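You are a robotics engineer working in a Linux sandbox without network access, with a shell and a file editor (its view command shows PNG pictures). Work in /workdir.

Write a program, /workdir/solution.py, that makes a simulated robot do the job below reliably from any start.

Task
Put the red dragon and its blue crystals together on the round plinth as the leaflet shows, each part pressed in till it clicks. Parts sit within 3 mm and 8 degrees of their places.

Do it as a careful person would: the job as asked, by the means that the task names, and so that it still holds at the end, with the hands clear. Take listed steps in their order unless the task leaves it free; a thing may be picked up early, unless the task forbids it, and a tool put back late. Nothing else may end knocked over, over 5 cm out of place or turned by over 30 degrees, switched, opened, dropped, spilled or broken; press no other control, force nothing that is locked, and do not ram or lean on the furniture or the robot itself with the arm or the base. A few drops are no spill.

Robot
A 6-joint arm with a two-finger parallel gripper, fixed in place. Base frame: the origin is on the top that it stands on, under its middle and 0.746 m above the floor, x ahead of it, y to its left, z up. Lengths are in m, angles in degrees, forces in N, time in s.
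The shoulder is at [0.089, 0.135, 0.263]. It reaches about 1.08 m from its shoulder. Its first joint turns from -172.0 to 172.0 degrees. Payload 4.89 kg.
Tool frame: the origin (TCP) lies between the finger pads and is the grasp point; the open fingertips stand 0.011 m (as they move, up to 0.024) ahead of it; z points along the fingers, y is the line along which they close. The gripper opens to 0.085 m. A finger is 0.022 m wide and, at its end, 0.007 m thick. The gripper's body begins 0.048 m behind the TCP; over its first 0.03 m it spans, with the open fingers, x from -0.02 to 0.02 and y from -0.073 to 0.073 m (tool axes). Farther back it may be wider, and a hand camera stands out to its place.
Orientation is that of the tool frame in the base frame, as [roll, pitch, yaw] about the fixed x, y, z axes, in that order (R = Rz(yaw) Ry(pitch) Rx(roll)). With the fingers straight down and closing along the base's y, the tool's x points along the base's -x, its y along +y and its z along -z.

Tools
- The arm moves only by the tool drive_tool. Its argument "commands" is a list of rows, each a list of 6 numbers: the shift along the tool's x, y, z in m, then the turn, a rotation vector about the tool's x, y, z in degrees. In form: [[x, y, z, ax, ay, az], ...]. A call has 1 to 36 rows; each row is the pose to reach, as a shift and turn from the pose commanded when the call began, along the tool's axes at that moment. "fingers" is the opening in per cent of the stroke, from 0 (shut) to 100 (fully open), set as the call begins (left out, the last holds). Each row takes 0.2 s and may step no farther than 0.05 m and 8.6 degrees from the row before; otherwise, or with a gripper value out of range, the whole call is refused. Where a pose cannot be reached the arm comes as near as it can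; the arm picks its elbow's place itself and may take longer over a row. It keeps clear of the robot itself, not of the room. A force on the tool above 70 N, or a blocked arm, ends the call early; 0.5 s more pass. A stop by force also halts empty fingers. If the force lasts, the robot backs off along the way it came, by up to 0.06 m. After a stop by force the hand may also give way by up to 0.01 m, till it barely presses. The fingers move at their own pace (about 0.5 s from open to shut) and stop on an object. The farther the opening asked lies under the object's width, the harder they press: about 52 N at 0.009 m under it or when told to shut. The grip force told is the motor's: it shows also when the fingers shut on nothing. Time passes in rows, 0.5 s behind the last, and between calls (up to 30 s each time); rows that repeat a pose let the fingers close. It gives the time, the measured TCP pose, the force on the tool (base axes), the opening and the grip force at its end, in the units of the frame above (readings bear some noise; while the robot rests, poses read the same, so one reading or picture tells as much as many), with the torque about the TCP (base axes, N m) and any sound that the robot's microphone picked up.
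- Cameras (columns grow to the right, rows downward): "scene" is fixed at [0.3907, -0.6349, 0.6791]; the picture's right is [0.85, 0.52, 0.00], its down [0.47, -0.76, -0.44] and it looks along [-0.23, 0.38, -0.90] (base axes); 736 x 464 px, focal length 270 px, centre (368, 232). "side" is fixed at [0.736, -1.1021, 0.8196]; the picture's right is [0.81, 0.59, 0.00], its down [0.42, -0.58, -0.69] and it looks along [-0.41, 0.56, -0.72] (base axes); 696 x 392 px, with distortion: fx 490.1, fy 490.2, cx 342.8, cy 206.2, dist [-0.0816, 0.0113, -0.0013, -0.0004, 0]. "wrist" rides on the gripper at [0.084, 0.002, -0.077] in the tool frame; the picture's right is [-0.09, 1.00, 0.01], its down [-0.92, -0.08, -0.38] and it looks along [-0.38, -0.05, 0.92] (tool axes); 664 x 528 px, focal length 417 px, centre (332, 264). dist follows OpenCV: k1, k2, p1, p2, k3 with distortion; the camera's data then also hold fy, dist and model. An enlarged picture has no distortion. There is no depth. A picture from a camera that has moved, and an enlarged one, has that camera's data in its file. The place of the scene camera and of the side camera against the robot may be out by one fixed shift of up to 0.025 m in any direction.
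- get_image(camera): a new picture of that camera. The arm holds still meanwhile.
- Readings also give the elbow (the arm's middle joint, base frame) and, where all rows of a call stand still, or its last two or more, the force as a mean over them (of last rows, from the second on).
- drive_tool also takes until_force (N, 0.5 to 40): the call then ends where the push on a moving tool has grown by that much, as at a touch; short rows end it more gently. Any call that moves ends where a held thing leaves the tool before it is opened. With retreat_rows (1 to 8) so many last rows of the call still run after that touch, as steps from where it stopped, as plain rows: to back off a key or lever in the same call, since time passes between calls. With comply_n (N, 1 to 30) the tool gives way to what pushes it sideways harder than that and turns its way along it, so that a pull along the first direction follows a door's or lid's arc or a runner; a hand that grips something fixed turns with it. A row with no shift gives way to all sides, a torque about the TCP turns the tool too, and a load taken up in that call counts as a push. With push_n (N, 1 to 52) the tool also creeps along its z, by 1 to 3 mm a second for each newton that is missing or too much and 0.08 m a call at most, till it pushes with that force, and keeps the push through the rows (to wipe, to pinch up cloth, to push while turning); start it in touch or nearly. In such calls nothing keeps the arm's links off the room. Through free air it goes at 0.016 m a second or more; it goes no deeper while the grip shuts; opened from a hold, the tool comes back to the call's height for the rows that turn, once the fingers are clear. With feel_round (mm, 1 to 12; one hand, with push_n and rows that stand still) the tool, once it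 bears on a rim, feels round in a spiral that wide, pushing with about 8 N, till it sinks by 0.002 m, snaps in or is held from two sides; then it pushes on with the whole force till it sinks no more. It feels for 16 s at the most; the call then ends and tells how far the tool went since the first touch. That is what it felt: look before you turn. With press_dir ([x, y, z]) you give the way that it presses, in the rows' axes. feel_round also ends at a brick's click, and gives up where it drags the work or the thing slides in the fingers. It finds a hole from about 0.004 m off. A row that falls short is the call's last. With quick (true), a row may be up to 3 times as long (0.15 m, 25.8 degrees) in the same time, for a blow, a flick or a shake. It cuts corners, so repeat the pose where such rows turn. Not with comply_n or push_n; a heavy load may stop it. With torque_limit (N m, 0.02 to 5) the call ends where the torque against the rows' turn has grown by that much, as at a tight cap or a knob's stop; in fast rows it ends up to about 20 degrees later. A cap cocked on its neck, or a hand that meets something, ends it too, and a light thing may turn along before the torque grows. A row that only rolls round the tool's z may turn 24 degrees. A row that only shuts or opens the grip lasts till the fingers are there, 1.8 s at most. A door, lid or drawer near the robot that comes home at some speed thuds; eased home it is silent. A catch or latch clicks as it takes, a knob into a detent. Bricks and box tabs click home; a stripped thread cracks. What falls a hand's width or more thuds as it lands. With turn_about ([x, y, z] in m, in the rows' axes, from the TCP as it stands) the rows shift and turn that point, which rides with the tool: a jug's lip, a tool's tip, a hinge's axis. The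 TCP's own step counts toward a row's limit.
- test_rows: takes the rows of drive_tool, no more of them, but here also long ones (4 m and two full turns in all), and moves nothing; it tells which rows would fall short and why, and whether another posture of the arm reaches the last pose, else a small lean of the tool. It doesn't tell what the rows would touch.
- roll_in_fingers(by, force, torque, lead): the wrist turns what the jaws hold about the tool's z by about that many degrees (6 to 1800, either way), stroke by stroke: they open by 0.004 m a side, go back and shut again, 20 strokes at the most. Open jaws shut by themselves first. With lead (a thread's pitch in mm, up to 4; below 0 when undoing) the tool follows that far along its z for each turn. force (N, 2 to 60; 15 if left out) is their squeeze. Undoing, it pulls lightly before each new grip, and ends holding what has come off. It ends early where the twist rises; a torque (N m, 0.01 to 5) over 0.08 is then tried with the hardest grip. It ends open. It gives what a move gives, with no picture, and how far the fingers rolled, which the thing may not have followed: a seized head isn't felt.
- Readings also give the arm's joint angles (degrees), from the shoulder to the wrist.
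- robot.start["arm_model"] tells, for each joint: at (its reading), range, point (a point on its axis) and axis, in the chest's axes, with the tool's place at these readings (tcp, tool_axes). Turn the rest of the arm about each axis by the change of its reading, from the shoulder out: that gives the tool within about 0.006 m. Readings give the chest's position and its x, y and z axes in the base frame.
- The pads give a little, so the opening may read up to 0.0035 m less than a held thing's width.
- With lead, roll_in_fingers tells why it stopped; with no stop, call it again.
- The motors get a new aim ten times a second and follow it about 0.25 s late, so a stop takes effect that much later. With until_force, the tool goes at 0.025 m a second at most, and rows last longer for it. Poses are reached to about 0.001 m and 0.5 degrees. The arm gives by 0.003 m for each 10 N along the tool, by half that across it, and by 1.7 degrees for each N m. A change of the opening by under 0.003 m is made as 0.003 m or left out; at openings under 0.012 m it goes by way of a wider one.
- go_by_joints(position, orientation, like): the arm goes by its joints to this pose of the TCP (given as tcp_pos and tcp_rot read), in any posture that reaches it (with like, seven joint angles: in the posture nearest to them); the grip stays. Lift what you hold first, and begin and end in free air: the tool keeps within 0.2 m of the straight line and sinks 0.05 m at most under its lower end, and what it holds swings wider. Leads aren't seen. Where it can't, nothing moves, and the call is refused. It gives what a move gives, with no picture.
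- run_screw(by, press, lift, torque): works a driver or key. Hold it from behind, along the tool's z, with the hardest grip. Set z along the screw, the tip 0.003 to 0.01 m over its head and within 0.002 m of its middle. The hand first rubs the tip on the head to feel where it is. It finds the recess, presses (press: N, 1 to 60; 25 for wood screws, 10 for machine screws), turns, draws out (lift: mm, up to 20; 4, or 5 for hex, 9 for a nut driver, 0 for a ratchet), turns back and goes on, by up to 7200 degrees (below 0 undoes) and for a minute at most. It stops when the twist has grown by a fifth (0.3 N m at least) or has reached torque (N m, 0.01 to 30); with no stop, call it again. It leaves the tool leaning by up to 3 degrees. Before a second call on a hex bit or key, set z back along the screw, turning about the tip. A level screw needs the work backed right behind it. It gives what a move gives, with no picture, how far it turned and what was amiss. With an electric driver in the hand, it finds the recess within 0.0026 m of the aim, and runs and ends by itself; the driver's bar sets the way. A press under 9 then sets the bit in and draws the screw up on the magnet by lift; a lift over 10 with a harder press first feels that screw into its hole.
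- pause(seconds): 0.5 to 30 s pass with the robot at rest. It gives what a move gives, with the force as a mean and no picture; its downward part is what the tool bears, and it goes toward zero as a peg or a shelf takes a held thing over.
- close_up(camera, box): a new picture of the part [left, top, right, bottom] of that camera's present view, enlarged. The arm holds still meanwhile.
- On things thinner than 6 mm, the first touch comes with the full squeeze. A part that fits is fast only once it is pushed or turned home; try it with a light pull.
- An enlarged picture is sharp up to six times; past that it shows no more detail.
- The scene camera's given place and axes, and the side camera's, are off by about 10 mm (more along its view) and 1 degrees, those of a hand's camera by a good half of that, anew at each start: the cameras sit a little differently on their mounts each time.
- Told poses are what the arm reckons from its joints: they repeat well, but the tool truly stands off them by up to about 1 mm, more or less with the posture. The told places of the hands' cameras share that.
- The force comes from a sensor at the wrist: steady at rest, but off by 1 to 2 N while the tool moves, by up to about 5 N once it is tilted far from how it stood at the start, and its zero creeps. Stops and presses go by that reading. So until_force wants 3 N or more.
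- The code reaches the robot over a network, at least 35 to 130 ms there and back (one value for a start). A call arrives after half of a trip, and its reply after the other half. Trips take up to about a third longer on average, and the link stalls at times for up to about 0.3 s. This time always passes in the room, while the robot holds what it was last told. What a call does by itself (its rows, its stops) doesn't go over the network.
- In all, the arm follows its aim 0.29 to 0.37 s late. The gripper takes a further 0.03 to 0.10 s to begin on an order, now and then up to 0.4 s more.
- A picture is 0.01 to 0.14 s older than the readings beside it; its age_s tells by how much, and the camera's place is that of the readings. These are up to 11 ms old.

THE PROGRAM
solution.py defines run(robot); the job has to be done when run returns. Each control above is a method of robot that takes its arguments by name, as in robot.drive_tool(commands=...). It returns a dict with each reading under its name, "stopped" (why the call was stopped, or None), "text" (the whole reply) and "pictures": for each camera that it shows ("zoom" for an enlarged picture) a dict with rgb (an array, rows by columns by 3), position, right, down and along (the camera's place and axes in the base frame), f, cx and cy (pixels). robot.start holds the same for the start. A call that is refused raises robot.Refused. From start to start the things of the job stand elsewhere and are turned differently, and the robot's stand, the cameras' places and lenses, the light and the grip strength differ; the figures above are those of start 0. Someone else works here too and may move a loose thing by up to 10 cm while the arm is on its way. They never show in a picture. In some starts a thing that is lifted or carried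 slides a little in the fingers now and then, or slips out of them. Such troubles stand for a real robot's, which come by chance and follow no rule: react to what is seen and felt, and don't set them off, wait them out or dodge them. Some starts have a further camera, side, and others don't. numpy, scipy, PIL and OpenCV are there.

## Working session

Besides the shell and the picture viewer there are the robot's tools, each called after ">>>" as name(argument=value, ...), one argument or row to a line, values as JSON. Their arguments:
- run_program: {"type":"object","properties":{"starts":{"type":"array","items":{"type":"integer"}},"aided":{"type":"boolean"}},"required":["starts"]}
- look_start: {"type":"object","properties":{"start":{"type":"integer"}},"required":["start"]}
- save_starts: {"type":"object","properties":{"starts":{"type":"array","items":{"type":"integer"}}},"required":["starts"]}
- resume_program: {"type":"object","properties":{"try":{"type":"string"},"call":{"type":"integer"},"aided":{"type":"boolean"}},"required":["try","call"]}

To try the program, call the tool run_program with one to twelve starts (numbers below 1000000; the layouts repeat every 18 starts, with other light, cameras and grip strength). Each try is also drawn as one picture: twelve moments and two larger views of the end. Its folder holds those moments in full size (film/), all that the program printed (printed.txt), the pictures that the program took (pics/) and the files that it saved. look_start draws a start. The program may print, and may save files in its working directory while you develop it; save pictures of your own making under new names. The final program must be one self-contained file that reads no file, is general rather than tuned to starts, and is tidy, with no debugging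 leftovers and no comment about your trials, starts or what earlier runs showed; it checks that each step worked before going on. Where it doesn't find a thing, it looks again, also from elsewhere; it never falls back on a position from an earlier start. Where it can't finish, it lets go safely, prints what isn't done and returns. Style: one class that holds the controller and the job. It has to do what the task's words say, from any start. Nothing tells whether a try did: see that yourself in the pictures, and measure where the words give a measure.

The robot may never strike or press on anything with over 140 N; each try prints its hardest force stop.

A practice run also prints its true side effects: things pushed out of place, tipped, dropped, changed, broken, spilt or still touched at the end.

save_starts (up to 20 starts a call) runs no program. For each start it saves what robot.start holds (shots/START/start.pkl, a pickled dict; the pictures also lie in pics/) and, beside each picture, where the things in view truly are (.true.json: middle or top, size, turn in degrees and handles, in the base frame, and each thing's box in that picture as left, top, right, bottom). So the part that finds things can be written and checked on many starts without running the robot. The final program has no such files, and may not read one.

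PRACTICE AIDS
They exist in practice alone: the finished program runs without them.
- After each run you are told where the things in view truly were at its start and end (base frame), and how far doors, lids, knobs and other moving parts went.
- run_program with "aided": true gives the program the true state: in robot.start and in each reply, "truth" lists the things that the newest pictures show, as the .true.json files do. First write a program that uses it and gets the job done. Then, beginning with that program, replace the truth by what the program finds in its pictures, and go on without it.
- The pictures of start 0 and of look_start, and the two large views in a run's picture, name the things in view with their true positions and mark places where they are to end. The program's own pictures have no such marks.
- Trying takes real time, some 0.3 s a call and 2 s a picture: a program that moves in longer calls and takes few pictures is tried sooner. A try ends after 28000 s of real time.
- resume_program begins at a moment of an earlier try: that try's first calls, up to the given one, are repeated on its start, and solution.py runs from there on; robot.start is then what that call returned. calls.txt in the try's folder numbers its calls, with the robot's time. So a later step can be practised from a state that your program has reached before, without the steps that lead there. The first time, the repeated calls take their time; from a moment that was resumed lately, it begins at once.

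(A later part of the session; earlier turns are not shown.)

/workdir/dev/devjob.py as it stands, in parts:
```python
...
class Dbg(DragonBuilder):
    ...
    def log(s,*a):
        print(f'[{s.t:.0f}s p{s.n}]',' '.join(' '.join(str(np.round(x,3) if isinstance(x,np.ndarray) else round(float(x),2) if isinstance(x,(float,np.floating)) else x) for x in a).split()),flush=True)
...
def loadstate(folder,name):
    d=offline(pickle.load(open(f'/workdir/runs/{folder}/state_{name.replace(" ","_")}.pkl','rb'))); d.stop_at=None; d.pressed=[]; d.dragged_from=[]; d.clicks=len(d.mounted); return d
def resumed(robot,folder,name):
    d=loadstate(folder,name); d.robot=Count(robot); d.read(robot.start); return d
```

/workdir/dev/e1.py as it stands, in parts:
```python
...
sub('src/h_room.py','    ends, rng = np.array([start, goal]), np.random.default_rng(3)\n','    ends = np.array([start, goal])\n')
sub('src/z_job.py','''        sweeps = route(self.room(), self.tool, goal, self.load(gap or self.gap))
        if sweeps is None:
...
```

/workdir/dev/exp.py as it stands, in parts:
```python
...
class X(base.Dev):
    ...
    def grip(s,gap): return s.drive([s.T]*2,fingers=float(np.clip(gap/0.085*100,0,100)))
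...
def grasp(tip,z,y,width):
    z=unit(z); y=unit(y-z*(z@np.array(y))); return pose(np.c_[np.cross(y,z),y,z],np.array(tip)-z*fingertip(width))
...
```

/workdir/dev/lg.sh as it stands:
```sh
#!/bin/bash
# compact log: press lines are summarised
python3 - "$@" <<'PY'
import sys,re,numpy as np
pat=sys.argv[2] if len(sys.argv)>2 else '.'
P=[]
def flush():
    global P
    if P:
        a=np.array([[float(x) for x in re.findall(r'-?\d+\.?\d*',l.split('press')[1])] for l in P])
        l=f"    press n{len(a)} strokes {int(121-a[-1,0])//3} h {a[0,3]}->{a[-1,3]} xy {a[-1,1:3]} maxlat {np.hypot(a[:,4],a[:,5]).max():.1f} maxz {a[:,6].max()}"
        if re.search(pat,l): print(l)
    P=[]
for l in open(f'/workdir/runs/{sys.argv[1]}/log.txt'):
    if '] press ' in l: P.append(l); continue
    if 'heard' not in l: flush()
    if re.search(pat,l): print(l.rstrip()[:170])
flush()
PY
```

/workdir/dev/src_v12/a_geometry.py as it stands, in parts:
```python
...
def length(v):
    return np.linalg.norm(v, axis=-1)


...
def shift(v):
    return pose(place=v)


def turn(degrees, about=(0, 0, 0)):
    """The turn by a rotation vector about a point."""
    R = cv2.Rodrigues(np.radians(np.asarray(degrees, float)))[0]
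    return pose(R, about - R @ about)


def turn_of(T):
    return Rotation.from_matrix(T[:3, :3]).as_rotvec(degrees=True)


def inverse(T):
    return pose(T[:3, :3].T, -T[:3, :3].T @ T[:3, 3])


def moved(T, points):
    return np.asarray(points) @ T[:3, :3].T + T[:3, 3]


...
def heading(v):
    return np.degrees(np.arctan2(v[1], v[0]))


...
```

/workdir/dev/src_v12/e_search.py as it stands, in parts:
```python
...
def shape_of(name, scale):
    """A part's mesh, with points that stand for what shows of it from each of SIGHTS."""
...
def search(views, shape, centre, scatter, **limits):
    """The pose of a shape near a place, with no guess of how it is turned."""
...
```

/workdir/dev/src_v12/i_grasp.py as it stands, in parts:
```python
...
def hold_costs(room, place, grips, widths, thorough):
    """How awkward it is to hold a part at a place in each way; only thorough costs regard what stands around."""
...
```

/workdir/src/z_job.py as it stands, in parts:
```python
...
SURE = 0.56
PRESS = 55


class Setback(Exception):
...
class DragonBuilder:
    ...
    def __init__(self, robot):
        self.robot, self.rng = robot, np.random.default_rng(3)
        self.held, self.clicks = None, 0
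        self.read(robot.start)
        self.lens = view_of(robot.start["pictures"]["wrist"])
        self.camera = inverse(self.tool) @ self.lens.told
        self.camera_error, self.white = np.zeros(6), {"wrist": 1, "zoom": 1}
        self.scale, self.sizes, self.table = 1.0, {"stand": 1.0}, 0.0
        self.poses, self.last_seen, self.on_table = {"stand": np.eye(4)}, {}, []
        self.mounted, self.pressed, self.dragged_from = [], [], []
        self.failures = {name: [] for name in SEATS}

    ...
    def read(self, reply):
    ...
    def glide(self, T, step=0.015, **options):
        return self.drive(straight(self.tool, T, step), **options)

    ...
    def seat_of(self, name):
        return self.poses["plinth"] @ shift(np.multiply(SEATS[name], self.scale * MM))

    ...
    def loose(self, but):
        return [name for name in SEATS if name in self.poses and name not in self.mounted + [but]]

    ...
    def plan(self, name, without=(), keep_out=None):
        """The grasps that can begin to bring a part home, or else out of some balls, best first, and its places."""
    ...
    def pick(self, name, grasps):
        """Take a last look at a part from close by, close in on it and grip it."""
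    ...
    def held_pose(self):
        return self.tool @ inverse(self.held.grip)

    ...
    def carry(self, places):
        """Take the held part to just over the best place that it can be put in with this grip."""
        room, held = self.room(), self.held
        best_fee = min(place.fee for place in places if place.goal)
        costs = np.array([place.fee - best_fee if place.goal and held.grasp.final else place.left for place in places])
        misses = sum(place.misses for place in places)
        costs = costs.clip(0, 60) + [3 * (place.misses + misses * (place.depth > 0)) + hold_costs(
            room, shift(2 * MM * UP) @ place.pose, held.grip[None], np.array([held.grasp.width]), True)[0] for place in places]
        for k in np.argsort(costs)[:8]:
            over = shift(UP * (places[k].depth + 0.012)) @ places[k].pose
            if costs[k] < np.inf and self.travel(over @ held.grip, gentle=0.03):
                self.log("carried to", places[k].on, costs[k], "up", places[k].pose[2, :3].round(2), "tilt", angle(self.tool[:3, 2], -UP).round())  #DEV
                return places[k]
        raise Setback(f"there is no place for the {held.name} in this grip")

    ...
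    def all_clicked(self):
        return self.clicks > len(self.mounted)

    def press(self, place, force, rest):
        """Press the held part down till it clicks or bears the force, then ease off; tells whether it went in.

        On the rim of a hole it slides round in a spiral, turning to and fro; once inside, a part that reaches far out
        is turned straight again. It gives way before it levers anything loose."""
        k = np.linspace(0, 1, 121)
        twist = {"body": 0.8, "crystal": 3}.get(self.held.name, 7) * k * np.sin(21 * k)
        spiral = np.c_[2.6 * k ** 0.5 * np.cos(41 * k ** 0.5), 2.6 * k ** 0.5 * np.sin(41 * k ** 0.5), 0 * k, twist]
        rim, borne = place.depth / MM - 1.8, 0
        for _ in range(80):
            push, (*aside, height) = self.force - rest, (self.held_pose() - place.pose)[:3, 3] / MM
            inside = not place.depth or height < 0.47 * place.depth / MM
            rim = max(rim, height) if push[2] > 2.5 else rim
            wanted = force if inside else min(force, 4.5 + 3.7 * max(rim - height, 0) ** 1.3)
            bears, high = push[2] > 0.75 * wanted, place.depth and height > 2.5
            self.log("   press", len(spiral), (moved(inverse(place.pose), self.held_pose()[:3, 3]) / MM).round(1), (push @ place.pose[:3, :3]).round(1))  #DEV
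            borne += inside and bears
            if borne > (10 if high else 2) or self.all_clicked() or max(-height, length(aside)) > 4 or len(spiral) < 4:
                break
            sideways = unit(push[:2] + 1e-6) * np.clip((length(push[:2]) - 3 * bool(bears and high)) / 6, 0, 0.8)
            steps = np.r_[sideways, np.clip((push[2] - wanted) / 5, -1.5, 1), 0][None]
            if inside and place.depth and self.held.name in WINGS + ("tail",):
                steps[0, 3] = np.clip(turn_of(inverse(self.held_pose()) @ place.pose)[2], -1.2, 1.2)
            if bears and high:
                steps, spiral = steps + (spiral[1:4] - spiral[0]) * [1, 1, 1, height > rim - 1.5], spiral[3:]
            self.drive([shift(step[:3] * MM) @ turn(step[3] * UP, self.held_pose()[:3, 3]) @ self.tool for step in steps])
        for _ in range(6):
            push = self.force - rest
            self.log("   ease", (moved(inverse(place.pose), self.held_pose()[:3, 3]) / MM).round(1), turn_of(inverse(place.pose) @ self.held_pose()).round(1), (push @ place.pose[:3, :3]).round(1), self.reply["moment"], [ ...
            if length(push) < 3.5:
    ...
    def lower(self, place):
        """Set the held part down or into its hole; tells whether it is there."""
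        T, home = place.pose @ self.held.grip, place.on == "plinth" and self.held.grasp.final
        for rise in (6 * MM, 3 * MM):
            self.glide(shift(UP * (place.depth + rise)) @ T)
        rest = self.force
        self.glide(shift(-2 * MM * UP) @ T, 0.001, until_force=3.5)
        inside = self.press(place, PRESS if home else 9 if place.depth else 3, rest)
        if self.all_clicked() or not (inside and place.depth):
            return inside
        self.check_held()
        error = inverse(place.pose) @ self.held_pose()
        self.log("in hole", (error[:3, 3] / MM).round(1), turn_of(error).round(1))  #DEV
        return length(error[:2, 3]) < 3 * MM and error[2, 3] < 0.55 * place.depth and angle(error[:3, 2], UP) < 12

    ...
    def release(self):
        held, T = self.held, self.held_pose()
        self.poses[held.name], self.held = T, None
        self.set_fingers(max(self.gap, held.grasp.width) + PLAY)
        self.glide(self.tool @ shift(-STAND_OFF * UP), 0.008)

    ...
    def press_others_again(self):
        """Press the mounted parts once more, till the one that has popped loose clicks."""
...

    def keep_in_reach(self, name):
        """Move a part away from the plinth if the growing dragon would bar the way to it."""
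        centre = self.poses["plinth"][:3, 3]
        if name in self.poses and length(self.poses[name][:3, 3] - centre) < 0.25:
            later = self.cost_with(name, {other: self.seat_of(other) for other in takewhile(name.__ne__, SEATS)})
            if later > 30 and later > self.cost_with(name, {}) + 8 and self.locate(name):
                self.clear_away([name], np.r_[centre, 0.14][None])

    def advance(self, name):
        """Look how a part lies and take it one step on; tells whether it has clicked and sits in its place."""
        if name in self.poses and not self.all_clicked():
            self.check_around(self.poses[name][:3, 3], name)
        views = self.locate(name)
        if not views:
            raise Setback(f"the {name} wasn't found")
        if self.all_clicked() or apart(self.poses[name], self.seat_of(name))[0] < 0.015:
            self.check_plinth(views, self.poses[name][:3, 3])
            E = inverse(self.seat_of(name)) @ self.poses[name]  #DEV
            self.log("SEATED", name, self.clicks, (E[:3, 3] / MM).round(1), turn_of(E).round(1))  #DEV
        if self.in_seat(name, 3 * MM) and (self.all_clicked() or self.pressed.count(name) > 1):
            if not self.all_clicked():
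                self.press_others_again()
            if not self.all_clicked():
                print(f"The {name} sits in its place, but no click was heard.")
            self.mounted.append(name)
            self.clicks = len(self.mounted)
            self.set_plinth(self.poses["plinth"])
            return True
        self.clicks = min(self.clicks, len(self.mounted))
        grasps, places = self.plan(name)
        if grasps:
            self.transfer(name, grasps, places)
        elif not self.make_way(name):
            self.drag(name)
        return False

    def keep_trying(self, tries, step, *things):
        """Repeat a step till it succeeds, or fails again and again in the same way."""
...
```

View /workdir/v/a.png

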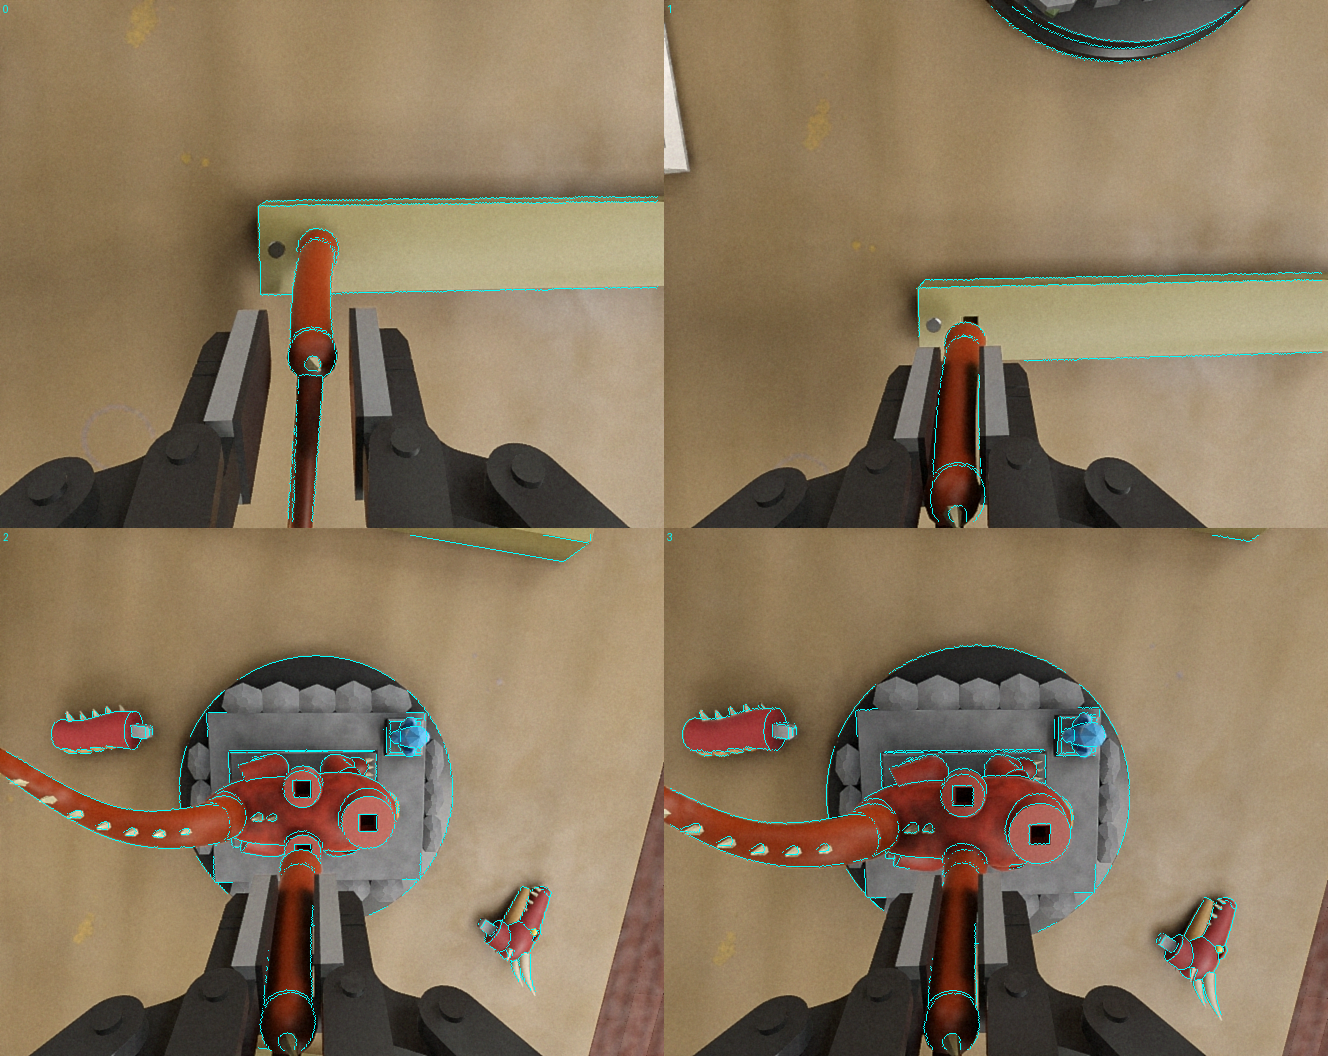

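```bash
cd /workdir && for s in 313 338 350 354 359 363 367 368 369 370 371 373; do echo == $s; dev/lg.sh 067_start$s | awk '/checkpoint right wing/,/checkpoint neck/' | grep -E "plan |grasp [0-9]|gripped|in hand|SEATED" | cut -d']' -f2- | tr '\n' '|' | sed 's/| plan/\n plan/g' | sed -e "s/\['plinth'\] () False//g" -e 's/in hand/ih/g' -e 's/ gap [0-9.]*//g'; echo; done | cut -c1-330
```

```text
== 313
 plan right wing 0.4 | grasp 0 z [-0.26 0. -0.97] tilt 13.0| pregrasp 0.95 [-0.1 -0.3 0.2]| gripped 12.4 11.75 [-0.3 -1.4 -0.3]| ih 0.96 [-0.5 -0.1 0.3] [-0.8 0.9 0. ]| ih 0.96 [-0.1 0.2 -0.2] [ 0.2 -0.1 -0.2]| SEATED right wing 4 [ 0.2 0.1 -0.5] [ 0.1 0.1 -0.7]
 plan left wing 2.18 | grasp 0 z [-0. 0. -1.] tilt 2.0| pregrasp 0.88 [-0.3 -0.3 -0.2]| gripped 12.4 11.75 [-1.1 -1.5 0.4]| ih 0.68 [ 0. -0.1 0.2] [-0.6 0.1 -0.1]| ih 0.61 [-0.3 0.2 -0.1] [ 0.6 0.1 -0.4]| SEATED left wing 5 [-0.3 0.1 -0.1] [0.1 0.1 0.7]|
== 338
 plan right wing 2.37 | grasp 0 z [ 0.26 0. -0.97] tilt 17.0| pregrasp 0.88 [-0.1 0.1 -0.1]| gripped 12.9 12.19 [ 1.6 1.9 -0.7]| ih 0.78 [ 0. -0.2 0. ] [-0.5 0.3 -0.6]| ih 0.76 [0.2 0.1 0.1] [-0.2 -0.3 0.1]| SEATED right wing 4 [ 0.2 0.1 -0.7] [ 0.1 -0. -3.3]
 plan left wing 1.22 | grasp 0 z [ 0.26 0. -0.97] tilt 13.0| pregrasp 0.94 [ 0.1 -0.1 0.1]| gripped 12.9 12.19 [1.8 0.9 0. ]| ih 0.92 [0.4 0.2 0. ] [-1. -0.7 0.2]| ih 0.9 [-0.2 -0.1 0.1] [ 0.1 -0.1 -0.1]| SEATED left wing 5 [-0.3 0.1 -0.4] [ 0. -0.1 -0.3]|
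== 350
 plan right wing 2.34 | grasp 0 z [-0.5 0. -0.87] tilt 28.0| pregrasp 0.88 [-0.2 0.2 0.1]| gripped 13.5 13.22 [-1.3 1.1 1. ]| ih 0.92 [-0.1 0. 0. ] [ 0. 0.3 -0.1]| ih 0.93 [-0.2 0.1 0.2] [ 0.2 -0. -0.1]| SEATED right wing 4 [ 0.4 0.3 -0.5] [-0. -0. -0.3]
 plan left wing 8.29 ['right rack', 'plinth'] () False| grasp 0 z [ 0.26 0. -0.97] tilt 13.0| pregrasp 0.93 [0.1 0. 0.3]| gripped 14.0 13.22 [-0.3 -0.5 -0.5]| ih 0.92 [-0.1 0.1 0.4] [-0.5 -0.2 0.1]| ih 0.87 [ 0.2 0.2 -0.2] [-0. 0.1 -0. ]| ih 0.87 [-0.2 0.3 0.1] [ 0.2 0. -0. ]
 plan left wing 0.78 | grasp 0 z [-0.26 0. -0.97] tilt 17.0| pregrasp 0.91 [-0.3 -0.2 -0. ]| gripped 14.0 13.22 [-1. -2.8 0.4]| ih 0.87 [-0.3 -0.1 -5. ] [-0.7 -1.6 0. ]| ih 0.84 [-0.5 0. -0.3] [0. 0.4 0.2]| SEATED left wing 5 [-0.7 0.1 -1.1] [ 0.1 0.1 -0.1]|
== 354
 plan right wing 2.45 | grasp 0 z [ 0.26 0. -0.97] tilt 16.0| pregrasp 0.87 [ 0.3 -0.2 0.1]| gripped 13.6 12.93 [0.8 0.9 1.7]| ih 0.84 [-0.2 -0. -0. ] [-1. 0.5 -0.3]| ih 0.8 [-0.4 -0.3 -0.1] [ 0.1 0.3 -0.8]| SEATED right wing 4 [ 0.4 0.4 -0.4] [-0.1 -0.2 -0.3]
 plan left wing 0.86 | grasp 0 z [ 0.26 0. -0.97] tilt 13.0| pregrasp 0.87 [ 0.5 -0. 0.2]| gripped 13.6 12.93 [ 2.5 -0.3 0.6]| ih 0.91 [-0.2 0.2 0.2] [-1.1 -0.2 0.1]| ih 0.73 [-0.2 2. 0.1] [ 2.5 0.3 -1.1]| SEATED left wing 5 [-0.4 0.5 -0.3] [ 0.1 -0.1 1. ]|
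== 359
 plan right wing 2.35 | grasp 0 z [-0.26 0. -0.97] tilt 14.0| pregrasp 0.9 [-0.2 0.1 0.2]| gripped 12.9 12.37 [2. 0.6 0.3]| ih 0.8 [-0.6 -0.1 -0.4] [-1.1 1.4 0.2]| ih 0.8 [ 0.4 0.2 -0.1] [ 0.3 -0.3 -0.5]| SEATED right wing 4 [ 0.4 0.2 -0.7] [ 0.1 -0.1 -0.3]
 plan left wing 1.42 | grasp 0 z [ 0.26 0. -0.97] tilt 14.0| pregrasp 0.91 [ 0. -0. 0.2]| gripped 13.3 12.37 [2. 1.2 0.5]| ih 0.91 [0.2 0.2 0.3] [-0.3 -0.4 -0.1]| ih 0.87 [-0.2 0.7 0.2] [ 0.4 0.4 -0.1]| SEATED left wing 5 [-0.3 0.1 -0.8] [-0. 0. 0.]|
== 363
 plan right wing 2.19 | grasp 0 z [-0. 0. -1.] tilt 2.0| pregrasp 0.89 [ 0.1 -0. -0.2]| gripped 12.5 11.88 [-0.9 -0.6 -0.2]| ih 0.79 [-0.1 -0.2 0.1] [-0.4 0.4 -0.2]| ih 0.78 [-0.1 0.2 0.2] [ 0.1 0.2 -0.6]| SEATED right wing 4 [ 0.2 0.1 -0.8] [ 0. -0. -1.8]
 plan left wing 0.4 | grasp 0 z [ 0.26 0. -0.97] tilt 13.0| pregrasp 0.85 [ 0. -0. 0.3]| gripped 12.5 11.88 [-0.4 -0.7 -0.5]
 plan left wing 34.01 ['table', 'left rack', 'plinth'] () False| grasp 2 z [ 0. -0.97 -0.26] tilt 30.0| pregrasp 0.82 [-0.2 0.1 0.4]| gripped 15.1 14.62 [-0.6 -1. -0.2]| ih 0.84 [-0.6 0.1 0.3] [-1.2 0.1 -0.2]| ih 0.81 [-0.1 0. -0.2] [ 0.1 -0.2 -0.1]
 plan left wing 14.04 ['left rack', 'plinth'] () False| grasp 8 z [ 0.58 -0.41 -0.7 ] tilt 43.0| pregrasp 0.91 [ 0.1 -0.4 0.1]| gripped 12.8 11.88 [ 1.6 -1. 3.1]| ih 0.93 [-0.1 0.5 -0.2] [-0.5 0.3 -3.5]| ih 0.95 [-1.2 0.5 -0.1] [1.3 3. 0.8]| ih 0.94 [ 0.1 -0.1 0.1] [-0.1 0.1 0. ]
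 plan left wing 3.7 | grasp 0 z [ 0.26 0. -0.97] tilt 13.0| pregrasp 0.9 [-0.1 -0.3 0.4]| gripped 12.5 11.88 [-0.8 -0.3 0.1]| ih 0.9 [-0. 0.2 0.3] [-0.7 -0. 0. ]| ih 0.92 [-0.1 0. 0.1] [ 0. 0.1 -0.1]| SEATED left wing 5 [-0.3 0.1 -0.6] [ 0. 0. -0.2]|
== 367
 plan right wing 0.4 | grasp 0 z [-0.26 0. -0.97] tilt 13.0| pregrasp 0.88 [-0.1 0.1 0.1]| gripped 12.4 11.74 [ 0.1 -1.3 1.3]| ih 0.91 [-0.1 0.1 0.1] [-0.4 0.4 -0.1]| ih 0.89 [0.2 0.2 0.2] [ 0.1 -0.3 -0.3]| SEATED right wing 4 [ 0.2 0.2 -0.3] [-0. -0. -0.1]
 plan left wing 2.18 | grasp 0 z [-0. 0. -1.] tilt 2.0| pregrasp 0.85 [-0. -0.2 -0.1]| gripped 12.4 11.74 [-0.7 -0.7 1.4]| ih 0.77 [ 0.1 -0.1 -0. ] [-1. -0.7 -0.2]| ih 0.71 [0.1 0.1 0.1] [ 0.1 -0.2 0.2]| SEATED left wing 5 [-0.3 0. -0.4] [-0. 0. 0.]|
== 368
 plan right wing 2.37 | grasp 0 z [-0.5 0. -0.87] tilt 28.0| pregrasp 0.79 [-0.1 -0.5 0.2]| gripped 13.6 13.22 [-0.5 0.3 2.2]| ih 0.97 [-0.6 -0. 0.4] [-0.4 0.3 0.1]| ih 0.96 [0.3 0. 0.3] [ 0.5 -1. -1.9]| SEATED right wing 4 [ 0.3 0.3 -0.6] [ 0.2 0.1 -0.2]
 plan left wing 8.32 ['right rack', 'plinth'] () False| grasp 0 z [ 0.26 0. -0.97] tilt 14.0| pregrasp 0.92 [ 0. -0.1 0. ]| gripped 14.0 13.22 [0.8 0.7 0.1]| ih 0.95 [-0.1 0.1 0.1] [-1. -0.1 0. ]| ih 0.97 [-1.8 0.8 0.5] [ 1. 3.6 -0.2]| ih 0.97 [-0.1 -0. 0.3] [ 0.4 0.4 -0. ]
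 plan left wing 0.78 | grasp 0 z [-0.26 0. -0.97] tilt 16.0| pregrasp 0.89 [-0.1 -0.2 0.3]| gripped 14.0 13.22 [-0.4 0.3 1. ]| ih 0.75 [ 0.5 -0.9 0.3] [-1.5 -0. 0.2]| ih 0.75 [-0. -0.2 -0. ] [ 0. -0.1 0.1]| SEATED left wing 5 [-0.5 0.2 -0.7] [-0. 0. -0.7]|
== 369
 plan right wing 2.32 | grasp 0 z [ 0.26 0. -0.97] tilt 17.0| pregrasp 0.89 [ 0.1 -0.2 0.1]| gripped 14.1 13.3 [0.6 1.3 1.6]| ih 0.73 [0. 0.1 0. ] [-0.6 0.3 -0.1]| ih 0.72 [-0.2 0.3 0.1] [ 0.1 0.3 -0. ]| SEATED right wing 4 [ 0.2 0.4 -0.6] [ 0.1 -0.1 -1.2]
 plan left wing 1.05 | grasp 0 z [ 0.26 0. -0.97] tilt 13.0| pregrasp 0.75 [-0.4 -0.2 0.3]| gripped 14.1 13.3 [-0.1 -0.3 0.9]| ih 0.92 [0.9 0.3 0.8] [-0.1 -0.7 0.3]| ih 0.94 [-0.2 0.1 0.5] [-0. 0.4 -0.2]| SEATED left wing 5 [-0.5 0.5 -0.6] [ 0.1 0. -0.1]|
== 370
 plan right wing 2.31 | grasp 0 z [-0.26 0. -0.97] tilt 13.0| pregrasp 0.86 [ 0.1 -0.2 -0.1]| gripped 13.3 12.48 [-0.4 -0.2 0.5]| ih 0.78 [-0.4 -0.3 -0.4] [-1. 1.1 -0. ]| ih 0.73 [-0.2 0.3 0.4] [ 0.1 0.1 -0.1]| SEATED right wing 4 [ 0.3 0.2 -0.2] [ 0.2 -0. -0.5]
 plan left wing 0.98 | grasp 0 z [-0. 0. -1.] tilt 1.0| pregrasp 0.8 [0.2 0. 0.1]| gripped 13.3 12.48 [ 1.4 -1.8 0.7]| ih 0.95 [ 0. -0.1 0. ] [-0.8 -0.4 0.3]| ih 0.96 [-0.1 0. -0. ] [ 0. 0.1 -0.1]| SEATED left wing 5 [-0.2 0.1 -0.6] [0.1 0. 0.2]|
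== 371
 plan right wing 0.85 | grasp 0 z [-0.26 0. -0.97] tilt 13.0| pregrasp 0.88 [0.2 0. 0.2]| gripped 12.5 12.02 [-1.8 0.6 0.5]| ih 0.79 [-0.4 0.3 0.5] [-0.5 0.4 -0.3]
 plan right wing 33.86 ['table', 'plinth', 'plinth'] () False| grasp 3 z [ 0. -0.87 -0.5 ] tilt 31.0| pregrasp 0.7 [-0.4 0.3 -0.1]| gripped 6.7 6.93 [0.1 0. 2. ]
 plan right wing 35.0 ['table', 'plinth', 'plinth'] () False| grasp 3 z [ 0. -0.87 -0.5 ] tilt 31.0| pregrasp 0.89 [ 0.1 -0.2 0.2]| gripped 6.7 6.93 [-0.6 -0.3 1. ]| ih 0.91 [0.1 0.1 0.8] [-0.1 -0.1 -0.2]| ih 0.85 [-0.2 -0.3 -0. ] [ 3.1 -0.2 0.3]
 plan right wing 16.82 ['left rack', 'plinth'] () False| grasp 12 z [-0.5 -0.71 -0.49] tilt 25.0| pregrasp 0.79 [0.1 0.2 0.1]| gripped 10.4 12.02 [0. 2.4 5.8]| ih 0.88 [ 0.6 -0.1 0.1] [ 0.5 -0.9 -2.2]| ih 0.85 [0. 0.3 0.1] [ 0.1 0. -0.5]
 plan right wing 2.89 | grasp 0 z [-0. 0. -1.] tilt 8.0| pregrasp 0.78 [-0.5 -0.6 0.1]| gripped 12.5 12.02 [0.3 0.2 0.1]| ih 0.78 [-0.3 -0.1 0. ] [-0.9 0.2 -0.3]| ih 0.74 [ 0.3 0.2 -0.6] [ 0.2 0.1 -0.3]| SEATED right wing 4 [ 0.3 0.3 -0.7] [ 0.1 -0. -0.9]
 plan left wing 0.42 | grasp 0 z [ 0.26 0. -0.97] tilt 13.0| pregrasp 0.74 [0.2 0.1 0.4]| gripped 12.8 12.02 [-1.7 0.5 0.3]| ih 0.92 [ 0.5 -0.3 0.3] [-0.6 -0.5 0.1]| ih 0.92 [-0.9 0.7 -0.3] [ 1.1 1.9 -0. ]| SEATED left wing 5 [-0.4 0.4 -0.7] [ 0.2 -0. 0.1]|
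== 373
 plan right wing 2.31 | grasp 0 z [-0. 0. -1.] tilt 2.0| pregrasp 0.82 [-0.1 -0.5 0.1]| gripped 13.9 13.25 [-0.2 0.1 1. ]| ih 0.71 [-1. 0.3 -0.1] [-0.3 1.4 -0.2]| ih 0.69 [ 0.2 0.1 -0.1] [ 0.1 0.1 -0.8]| SEATED right wing 4 [ 0.5 0.3 -0.4] [ 0.1 -0.2 -0.3]
 plan left wing 1.22 | grasp 0 z [ 0.26 0. -0.97] tilt 13.0| pregrasp 0.86 [-0.5 -0. 0.4]| gripped 13.9 13.25 [1.8 0.5 0.5]| ih 0.82 [ 0.5 -0.1 0.4] [-1.1 -0.8 0. ]| ih 0.82 [ 0. 0.5 -0. ] [0.4 0.1 0.1]| SEATED left wing 5 [-0.5 0.3 -0.9] [-0. 0. -0.5]|
```

```bash
cd /workdir && python3 - <<'E'
s=open('src/z_job.py').read()
import re
s=re.sub(r'            self.log\("   ease".*\n','',s)
def sub(a,b):
    global s
    assert s.count(a)==1,(s.count(a),a)
    s=s.replace(a,b)
sub('''PRESS = 55
''','''PRESS = 55
SPRAWLING = WINGS + ("tail",)
''')
sub('''self.held.name in WINGS + ("tail",):''','''self.held.name in SPRAWLING:''')
sub('''        self.mounted, self.pressed, self.dragged_from = [], [], []
''','''        self.mounted, self.pressed, self.straightened, self.dragged_from = [], [], [], []
''')
sub('''    def keep_in_reach(self, name):
''','''    def straighten(self, name):
        """Turn a sprawling part that sits askew in its hole straight, once; tells whether it was gripped for that."""
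        skew = turn_of(inverse(self.poses[name]) @ self.seat_of(name))[2]
        if name not in SPRAWLING or abs(skew) < 2 or name in self.straightened:
            return False
        self.straightened.append(name)
        firm = [grasp for grasp in self.plan(name)[0] if grasp.final]
        if firm:
            self.pick(name, firm)
            self.glide(turn(skew * UP, self.held_pose()[:3, 3]) @ self.tool)
            self.log("straightened", skew, self.force, self.reply["moment"])  #DEV
            self.release()
        return bool(firm)

    def keep_in_reach(self, name):
''')
sub('''self.pressed.count(name) > 1):
            if not self.all_clicked():
                self.press_others_again()
''','''self.pressed.count(name) > 1):
            if self.straighten(name):
                return False
            if not self.all_clicked():
                self.press_others_again()
''')
sub('''        On the rim of a hole it slides round in a spiral, turning to and fro; once inside, a part that reaches far out
        is turned straight again. It gives way before it levers anything loose."""''','''        On the rim of a hole it slides round in a spiral, turning to and fro; once inside, a sprawling part is turned
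        straight again. It gives way before it levers anything loose."""''')
sub('''        costs = costs.clip(0, 60) + [3 * (place.misses + misses * (place.depth > 0)) + hold_costs(
            room, shift(2 * MM * UP) @ place.pose, held.grip[None], np.array([held.grasp.width]), True)[0] for place in places]
''','''        costs = costs.clip(0, 60) + [3 * (place.misses + misses * (place.depth > 0)) for place in places]
        costs += [hold_costs(room, shift(2 * MM * UP) @ place.pose, held.grip[None], np.array([held.grasp.width]), True)[0]
                  for place in places]
''')
open('src/z_job.py','w').write(s)
E
cat > solution.py <<'EOT'
import sys,resource; sys.path.insert(0,'/workdir/dev')
from devjob import *
def run(robot):
    sys.stdout,out=open('log.txt','w'),sys.stdout
    try:
        d=resumed(robot,'067_start338','right wing')
        d.keep_trying(50,d.advance,'right wing')
        print('done')
    except Exception: traceback.print_exc(file=sys.stdout)
    sys.stdout.flush(); sys.stdout=out; print(open('log.txt').read())
EOT
sed -i 's/d.pressed=\[\]; /d.pressed=[]; d.straightened=[]; /' dev/devjob.py; cat dev/data.py | head -20
```

```text
from spec import *
import functools
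S6=[1, 2, 3, 5, 6, 7, 8, 9, 11, 12, 15, 16]; S7=[4,10,13,14,17,18]; STARTS=S7+S6
def folder(s): return f'/workdir/runs/{"006" if s in S6 else "007" if s in S7 else "005"}_start{s}'
@functools.lru_cache(2)
def pics(s): return pickle.load(open(folder(s)+'/pics.pkl','rb'))
def tru(s): return pickle.load(open(folder(s or 18)+'/truth.pkl','rb'))
def db(): return pickle.load(open('/workdir/dev/db.pkl','rb')) if os.path.exists('/workdir/dev/db.pkl') else {}
def savedb(new):
    D=db(); D.update(new); pickle.dump(D,open('/workdir/dev/db.pkl','wb'))
def getviews(s,tags,D=None):
    D=D or db(); fix,sc,wb=D.get((s,'cal'),(np.zeros(6),1,np.ones(3)))
    V=[mkview(p,nudged(np.eye(4),fix)) for p in pics(s) if p['tag'] in tags]
    for v in V: v.rgb*=wb.astype(np.float32)
    return V
```

>>> resume_program(
  try="067_start338",
  call=440,
  aided=true,
)

```text
start 338: the program ran to its end; ended at 724 s after 68 calls; force stops 0; side effects: none; picture: runs/069_start338/film.png
truly, at the start (base frame, m): dragon plinth middle [0.207, -0.551, 0.01], turned 103.0 degrees; crystal cluster middle [0.216, -0.229, 0.006], turned 83.0 degrees; dragon body middle [0.243, -0.883, 0.021], turned -17.0 degrees; dragon tail middle [0.407, -0.798, 0.017], turned -143.0 degrees; dragon wing middle [0.153, -0.808, 0.062], turned 94.0 degrees; dragon wing middle [0.116, -0.329, 0.062], turned 94.0 degrees; dragon neck middle [0.076, -0.541, 0.006], turned -95.0 degrees; dragon head middle [0.356, -0.609, 0.006], turned 123.0 degrees
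truly, at the end (base frame, m): dragon plinth middle [0.207, -0.551, 0.01], turned 103.0 degrees; crystal cluster middle [0.246, -0.506, 0.039], turned -78.0 degrees; dragon body middle [0.198, -0.553, 0.051], turned 103.0 degrees; dragon tail middle [0.135, -0.552, 0.103], turned 103.0 degrees; dragon wing middle [0.211, -0.614, 0.126], turned 101.0 degrees; dragon wing middle [0.116, -0.329, 0.062], turned 94.0 degrees; dragon neck middle [0.076, -0.541, 0.006], turned -95.0 degrees; dragon head middle [0.356, -0.609, 0.006], turned 123.0 degrees; leaflet middle [-0.105, -0.509, 0.126], turned 99.0 degrees
[634s p94] plinth check 0.76 doubted []
[645s p96] locate right wing 0.82 [0. 0.11] up [ 0.03 -0. 1. ]
[645s p96] plan right wing 2.37 ['plinth'] () False
[652s p96] grasp 0 z [ 0.26 0. -0.97] tilt 17.0
[652s p97] pregrasp 0.89 [0.2 0.1 0. ]
[656s p97] gripped 12.9 12.19 [-0.9 1.5 0.1]
[659s p98] in hand 0.77 [-0.3 0.4 -0.1] [0.2 0.7 0.4] gap 12.9
[666s p98] carried to plinth 0.23 up [0. 0. 1.] tilt 16.0
[668s p99] in hand 0.72 [-0. -0.2 0.1] [-0.2 -0.3 0. ] gap 12.9
[668s p99] aim 0.8 [ 0.4 -0.2 -0.1] 0.02
[678s p99] press 121 [-0.2 0.1 8. ] [-0.1 0.3 -0.6]
[679s p99] press 121 [-0.2 -0.1 6.7] [ 0.3 0.1 -0.3]
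[680s p99] press 121 [-0. -0.2 5.4] [ 0.6 0.6 -0.5]
[680s p99] press 121 [-0.1 -0.2 4.6] [ 0.6 0.2 -0.3]
[681s p99] press 121 [ 0.3 -0.1 2.8] [-0.8 -0.3 0.5]
[682s p99] press 121 [ 0.2 -0.1 0.8] [ 0.1 -0.3 -0.2]
[683s p99] press 121 [ 0.1 -0.2 0.7] [ 0.1 -0.2 1.9]
[684s p99] press 121 [-0. -0.1 0.7] [ 0.5 -0.2 4.4]
[685s p99] press 121 [-0.2 -0.2 0.6] [ 0. -1.3 9.2]
[686s p99] press 121 [-0.2 -0.2 0.5] [ 0.3 -1.3 11.7]
[687s p99] press 121 [-0.3 -0.3 0.4] [ 1.1 -0.3 16.3]
[687s p99] heard: snap [-2.7, 3.6, 17.4]
[687s p99] press 121 [-0.2 0.1 -0.3] [ 3. 1.7 17.4]
[697s p99] TRUE dragon wing [ 0.116 -0.329 0.062] -> [ 0.211 -0.614 0.126] 101.0 0
[701s p101] locate right wing 0.81 [0. 2.197] up [0. 0. 1.]
[701s p101] plinth after 0.8 [ 0.4 0. -0. ]
[701s p101] SEATED right wing 4 [ 0.2 0.1 -0.4] [ 0. -0.1 -2.3]
[701s p101] plan right wing 2.5 ['plinth'] () False
[708s p101] grasp 0 z [ 0.26 0. -0.97] tilt 15.0
[708s p102] pregrasp 0.84 [0.2 0.1 0.2]
[712s p102] gripped 12.9 12.19 [ 2.2 1.3 -0.8]
[713s p102] straightened 2.34 [ 0.5 0.7 -1.2] [-0.16, -0.16, -0.07]
[724s p104] locate right wing 0.8 [0. 1.895] up [0. 0. 1.]
[724s p104] plinth after 0.8 [ 0.1 -0.2 0. ]
[724s p104] SEATED right wing 4 [ 0.2 0.1 -0.4] [ 0.1 -0. -2.3]
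done
```

```bash
cd /workdir && python3 - <<'E'
s=open('src/z_job.py').read()
def sub(a,b):
    global s
    assert s.count(a)==1,(s.count(a),a)
    s=s.replace(a,b)
a=s.index('    def straighten(self'); b=s.index('    def keep_in_reach(')
s=s[:a]+s[b:]
sub('''            if self.straighten(name):
                return False
''','')
sub('''self.pressed, self.straightened, self.dragged_from = [], [], [], []''','''self.pressed, self.dragged_from = [], [], []''')
open('src/z_job.py','w').write(s)
E
cat > solution.py <<'EOT'
import sys,resource; sys.path.insert(0,'/workdir/dev')
from devjob import *
def run(robot):
    sys.stdout,out=open('log.txt','w'),sys.stdout
    try:
        d=resumed(robot,'067_start338','right wing')
        rd=Dbg.read
        def read(s,r):
            rd(s,r)
            if s.held:
                T=s.held_pose(); t=min([t for t in s.robot.truth if 'wing' in t['name']],key=lambda t:length(t['centre']-T[:3,3]))
                s.log('      yaw est',heading(T[:,0]),'true',t['yaw'],t.get('tilt'),(moved(inverse(T),np.array(t['centre']))/MM).round(1),'gap',s.gap/MM,r['gripper_force'])
        Dbg.read=read
        d.keep_trying(50,d.advance,'right wing')
        print('done')
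    except Exception: traceback.print_exc(file=sys.stdout)
    sys.stdout.flush(); sys.stdout=out; print(open('log.txt').read())
EOT
```

```text
(no output)
```

>>> resume_program(
  try="067_start338",
  call=440,
  aided=true,
)

```text
start 338: the program ran to its end; ended at 692 s after 46 calls; force stops 0; side effects: none; picture: runs/070_start338/film.png
truly, at the start (base frame, m): dragon plinth middle [0.207, -0.551, 0.01], turned 103.0 degrees; crystal cluster middle [0.216, -0.229, 0.006], turned 83.0 degrees; dragon body middle [0.243, -0.883, 0.021], turned -17.0 degrees; dragon tail middle [0.407, -0.798, 0.017], turned -143.0 degrees; dragon wing middle [0.153, -0.808, 0.062], turned 94.0 degrees; dragon wing middle [0.116, -0.329, 0.062], turned 94.0 degrees; dragon neck middle [0.076, -0.541, 0.006], turned -95.0 degrees; dragon head middle [0.356, -0.609, 0.006], turned 123.0 degrees
truly, at the end (base frame, m): dragon plinth middle [0.207, -0.551, 0.01], turned 103.0 degrees; crystal cluster middle [0.246, -0.506, 0.039], turned -78.0 degrees; dragon body middle [0.198, -0.553, 0.051], turned 103.0 degrees; dragon tail middle [0.135, -0.552, 0.103], turned 103.0 degrees; dragon wing middle [0.21, -0.614, 0.126], turned 99.0 degrees; dragon wing middle [0.116, -0.329, 0.062], turned 94.0 degrees; dragon neck middle [0.076, -0.541, 0.006], turned -95.0 degrees; dragon head middle [0.356, -0.609, 0.006], turned 123.0 degrees; leaflet middle [-0.105, -0.509, 0.126], turned 99.0 degrees
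[634s p94] plinth check 0.78 doubted []
[645s p96] locate right wing 0.83 [0. 0.104] up [ 0.03 -0. 1. ]
[645s p96] plan right wing 2.37 ['plinth'] () False
[651s p96] grasp 0 z [ 0.26 0. -0.97] tilt 17.0
[651s p97] pregrasp 0.9 [ 0.1 -0.1 0. ]
[656s p97] gripped 12.9 12.19 [ 2. 2.2 -0.9]
[657s p97] yaw est 94.34 true 93.0 2 [-47.2 2.9 43.9] gap 12.9 22.4
[659s p97] yaw est 94.31 true 93.0 2 [-47.3 2.7 44. ] gap 12.9 22.3
[659s p98] in hand 0.79 [-0. -0.1 -0. ] [-0.6 0.7 -0.5] gap 12.9
[662s p98] yaw est 93.79 true 93.0 1 [-47.5 1.3 43.8] gap 12.9 21.8
[663s p98] yaw est 100.17 true 97.0 2 [-48.2 3.2 43. ] gap 12.9 22.0
[665s p98] yaw est 102.67 true 99.0 2 [-48. 3.6 42.6] gap 12.9 22.3
[666s p98] yaw est 102.62 true 99.0 2 [-47.9 3.2 42.9] gap 12.9 21.7
[666s p98] carried to plinth 0.22 up [0. 0. 1.] tilt 15.0
[667s p98] yaw est 102.62 true 99.0 2 [-47.9 3.2 43. ] gap 12.9 55.6
[667s p99] in hand 0.76 [0.6 0.7 0.1] [ 1. -1. -0.1] gap 12.9
[667s p99] aim 0.82 [ 0.3 -0.1 -0. ] 0.01
[669s p99] yaw est 103.11 true 100.0 1 [-47.8 4.1 43.1] gap 12.9 55.8
[670s p99] yaw est 103.11 true 100.0 1 [-48.2 3.6 43. ] gap 12.9 55.6
[673s p99] yaw est 102.66 true 99.0 0 [-48.2 3.6 42.7] gap 12.9 56.0
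[673s p99] press 121 [-0.1 -0.2 1.3] [-1.3 -0. 1. ]
[674s p99] yaw est 102.66 true 99.0 1 [-47.9 3.7 43.1] gap 12.9 55.8
[674s p99] press 121 [-0.1 -0.3 1.2] [1.8 0.4 4. ]
[675s p99] yaw est 103.16 true 99.0 1 [-48. 3.4 43.2] gap 12.9 55.7
[675s p99] press 121 [-0.2 -0.3 1.1] [ 1.6 -0.9 8.7]
[676s p99] yaw est 102.71 true 99.0 1 [-47.9 3.9 43.1] gap 12.9 55.7
[676s p99] press 121 [-0.3 -0.3 1. ] [ 2.2 -0.1 10.9]
[677s p99] yaw est 102.69 true 99.0 1 [-48.8 3.9 42.1] gap 12.9 55.6
[677s p99] press 121 [-0.5 -0.2 0.9] [ 0.5 -1.3 14.9]
[677s p99] heard: snap [-2.5, 2.7, 14.6]
[678s p99] yaw est 103.16 true 99.0 0 [-48.1 3.8 43.1] gap 12.9 55.7
[678s p99] press 121 [-0.2 -0. -0.1] [ 1.5 1.1 15.4]
[679s p99] yaw est 103.14 true 99.0 0 [-48.1 3.8 43.1] gap 12.9 55.2
[680s p99] yaw est 103.16 true 99.0 0 [-48.2 3.9 43. ] gap 12.9 55.5
[680s p99] yaw est 103.14 true 99.0 0 [-48.2 3.9 43.1] gap 12.9 55.9
[688s p99] TRUE dragon wing [ 0.116 -0.329 0.062] -> [ 0.21 -0.614 0.126] 99.0 0
[692s p101] locate right wing 0.82 [0.001 4.096] up [0. 0. 1.]
[692s p101] plinth after 0.8 [ 0.4 -0.2 -0.1]
[692s p101] SEATED right wing 4 [ 0.3 -0. -0.8] [ 0. -0.1 -3.8]
done
```

```bash
cd /workdir && python3 - <<'E'
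import glob,re,collections,numpy as np
R=collections.defaultdict(list)
for f in glob.glob('runs/06[0-7]*/log.txt')+glob.glob('runs/05*/log.txt'):
    name=None; last=0
    for l in open(f):
        m=re.search(r'checkpoint (.*) call',l)
        if m: name=m[1]
        if '] press ' in l: last=float(re.findall(r'-?\d+\.?\d*',l)[-1])
        if 'heard' in l and 'snap' in l: R[name].append(last)
for k,v in R.items(): print(k,len(v),np.percentile(v,[0,5,10,25,50,75,100]).round(1))
E
```

```text
crystal 60 [ 9.5 10.1 11.4 14.2 15.8 21.3 25.7]
body 60 [14.6 20.  20.7 24.2 29.3 34.6 39.6]
tail 61 [14.5 16.  16.4 20.2 24.5 31.1 53.6]
right wing 59 [ 9.7 11.1 13.2 15.8 17.7 24.2 32.3]
left wing 58 [10.  12.  12.4 14.5 17.  20.3 27.4]
neck 58 [13.2 16.2 16.5 17.8 22.2 25.3 31.1]
head 58 [10.8 11.2 11.5 13.6 16.8 20.1 39.5]
```

```bash
cd /workdir && python3 - <<'E'
s=open('src/z_job.py').read()
def sub(a,b):
    global s
    assert s.count(a)==1,(s.count(a),a)
    s=s.replace(a,b)
sub('''        """Set the held part down or into its hole; tells whether it is there."""
        T, home = place.pose @ self.held.grip, place.on == "plinth" and self.held.grasp.final
''','''        """Set the held part down or into its hole; tells whether it is there.

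        A sprawling part that hangs away from the camera may have turned unseen, so it isn't pressed home yet."""
        name, grip = self.held.name, self.held.grip
        unseen = name in SPRAWLING and moved(inverse(grip), shape_of(name, self.scale).heart)[0] < 0
        T, home = place.pose @ grip, place.on == "plinth" and self.held.grasp.final and not unseen
''')
open('src/z_job.py','w').write(s)
E
```

```text
(no output)
```

>>> resume_program(
  try="067_start338",
  call=440,
  aided=true,
)

```text
start 338: the program ran to its end; ended at 724 s after 73 calls; force stops 0; side effects: none; picture: runs/071_start338/film.png
truly, at the start (base frame, m): dragon plinth middle [0.207, -0.551, 0.01], turned 103.0 degrees; crystal cluster middle [0.216, -0.229, 0.006], turned 83.0 degrees; dragon body middle [0.243, -0.883, 0.021], turned -17.0 degrees; dragon tail middle [0.407, -0.798, 0.017], turned -143.0 degrees; dragon wing middle [0.153, -0.808, 0.062], turned 94.0 degrees; dragon wing middle [0.116, -0.329, 0.062], turned 94.0 degrees; dragon neck middle [0.076, -0.541, 0.006], turned -95.0 degrees; dragon head middle [0.356, -0.609, 0.006], turned 123.0 degrees
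truly, at the end (base frame, m): dragon plinth middle [0.207, -0.551, 0.01], turned 103.0 degrees; crystal cluster middle [0.246, -0.506, 0.039], turned -78.0 degrees; dragon body middle [0.199, -0.553, 0.051], turned 103.0 degrees; dragon tail middle [0.136, -0.552, 0.103], turned 103.0 degrees; dragon wing middle [0.211, -0.614, 0.126], turned 101.0 degrees; dragon wing middle [0.116, -0.329, 0.062], turned 94.0 degrees; dragon neck middle [0.076, -0.541, 0.006], turned -95.0 degrees; dragon head middle [0.356, -0.609, 0.006], turned 123.0 degrees; leaflet middle [-0.105, -0.509, 0.126], turned 99.0 degrees
0 0 [-47.2 1.7 44.9] gap 12.9 55.5
[675s p99] press 121 [-0.2 0. 0.4] [ 1.1 -0.3 5.1]
[676s p99] yaw est 102.71 true 102.0 0 [-47.9 1.5 43.9] gap 12.9 55.9
[676s p99] press 121 [-0.4 -0. 0.4] [ 1.3 -0.8 5.3]
[676s p99] yaw est 102.73 true 102.0 1 [-47.2 1.4 44.8] gap 12.9 55.9
[676s p99] press 121 [-0.3 -0.1 0.3] [-0.2 0.3 6.8]
[677s p99] yaw est 102.73 true 102.0 0 [-47.4 1.6 43.8] gap 12.9 55.5
[677s p99] press 121 [-0.2 -0.3 0.3] [0.1 0.1 7. ]
[678s p99] yaw est 103.21 true 101.0 1 [-47.9 2.4 43.8] gap 12.9 55.7
[678s p99] press 121 [-0.6 -0.6 0.5] [ 1.1 -0.8 10.2]
[679s p99] yaw est 103.23 true 101.0 1 [-48.2 2.6 43.5] gap 12.9 55.4
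[680s p99] yaw est 103.21 true 101.0 1 [-47.4 2.2 43.4] gap 12.9 55.6
[681s p99] yaw est 103.23 true 101.0 1 [-48.2 2.4 43.5] gap 12.9 56.0
[681s p100] in hand 0.75 [0.3 0.1 0.1] [ 0.2 -0.6 -0.2] gap 12.9
[681s p100] in hole [-0. -0.3 0.7] [ 0.1 -0.5 0.2]
[688s p100] TRUE dragon wing [ 0.116 -0.329 0.062] -> [ 0.213 -0.615 0.125] 103.0 3
[688s p101] plinth check 0.81 doubted []
[695s p103] locate right wing 0.83 [0.001 2.366] up [ 0.05 -0.01 1. ]
[695s p103] plinth after 0.79 [ 0.1 -0.1 -0. ]
[695s p103] SEATED right wing 3 [ 0.2 -0. 1.2] [-0.6 -2.8 -0.1]
[695s p103] plan right wing 2.49 ['plinth'] () False
[702s p103] grasp 0 z [ 0.26 0. -0.97] tilt 18.0
[702s p104] pregrasp 0.88 [ 0.6 -0.3 -0.1]
[706s p104] gripped 12.9 12.19 [1.4 1.8 0.5]
[706s p104] press 121 [-0.3 -0.5 1.1] [0. 0. 0.]
[707s p104] yaw est 102.73 true 102.0 3 [-47.8 3. 43.6] gap 12.9 55.2
[707s p104] press 121 [-0.6 -0.6 0.9] [0.2 0.8 1.8]
[708s p104] yaw est 103.22 true 102.0 3 [-47.8 3.2 43.8] gap 12.9 55.9
[708s p104] press 121 [-0.5 -0.6 0.7] [ 0.8 -1.7 6.7]
[709s p104] yaw est 103.18 true 102.0 3 [-47.8 3.2 44. ] gap 12.9 55.9
[709s p104] press 121 [-0.6 -0.6 0.5] [ 0.4 -0.4 9. ]
[710s p104] yaw est 102.63 true 101.0 3 [-47.9 3. 43.9] gap 12.9 55.7
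[710s p104] press 121 [-0.7 -0.6 0.4] [ 0.9 -0.6 11.5]
[710s p104] heard: snap [2.5, 8.4, 16.2]
[710s p104] yaw est 102.83 true 101.0 0 [-46.8 3.4 45.8] gap 12.9 55.4
[710s p104] press 121 [ 0.4 -1.3 -0.4] [ 6.2 -2.5 15.7]
[711s p104] yaw est 102.9 true 101.0 0 [-46.9 3.4 45.8] gap 12.9 55.3
[712s p104] yaw est 102.9 true 101.0 0 [-46.9 3.4 45.7] gap 12.9 55.8
[713s p104] yaw est 102.9 true 101.0 0 [-47. 3.5 45.6] gap 12.9 55.5
[724s p106] locate right wing 0.82 [0.001 3.223] up [0. 0. 1.]
[724s p106] plinth after 0.81 [ 0.6 -0.2 -0. ]
[724s p106] SEATED right wing 4 [ 0.3 0. -0.6] [ 0.1 -0.1 -1.7]
done
```

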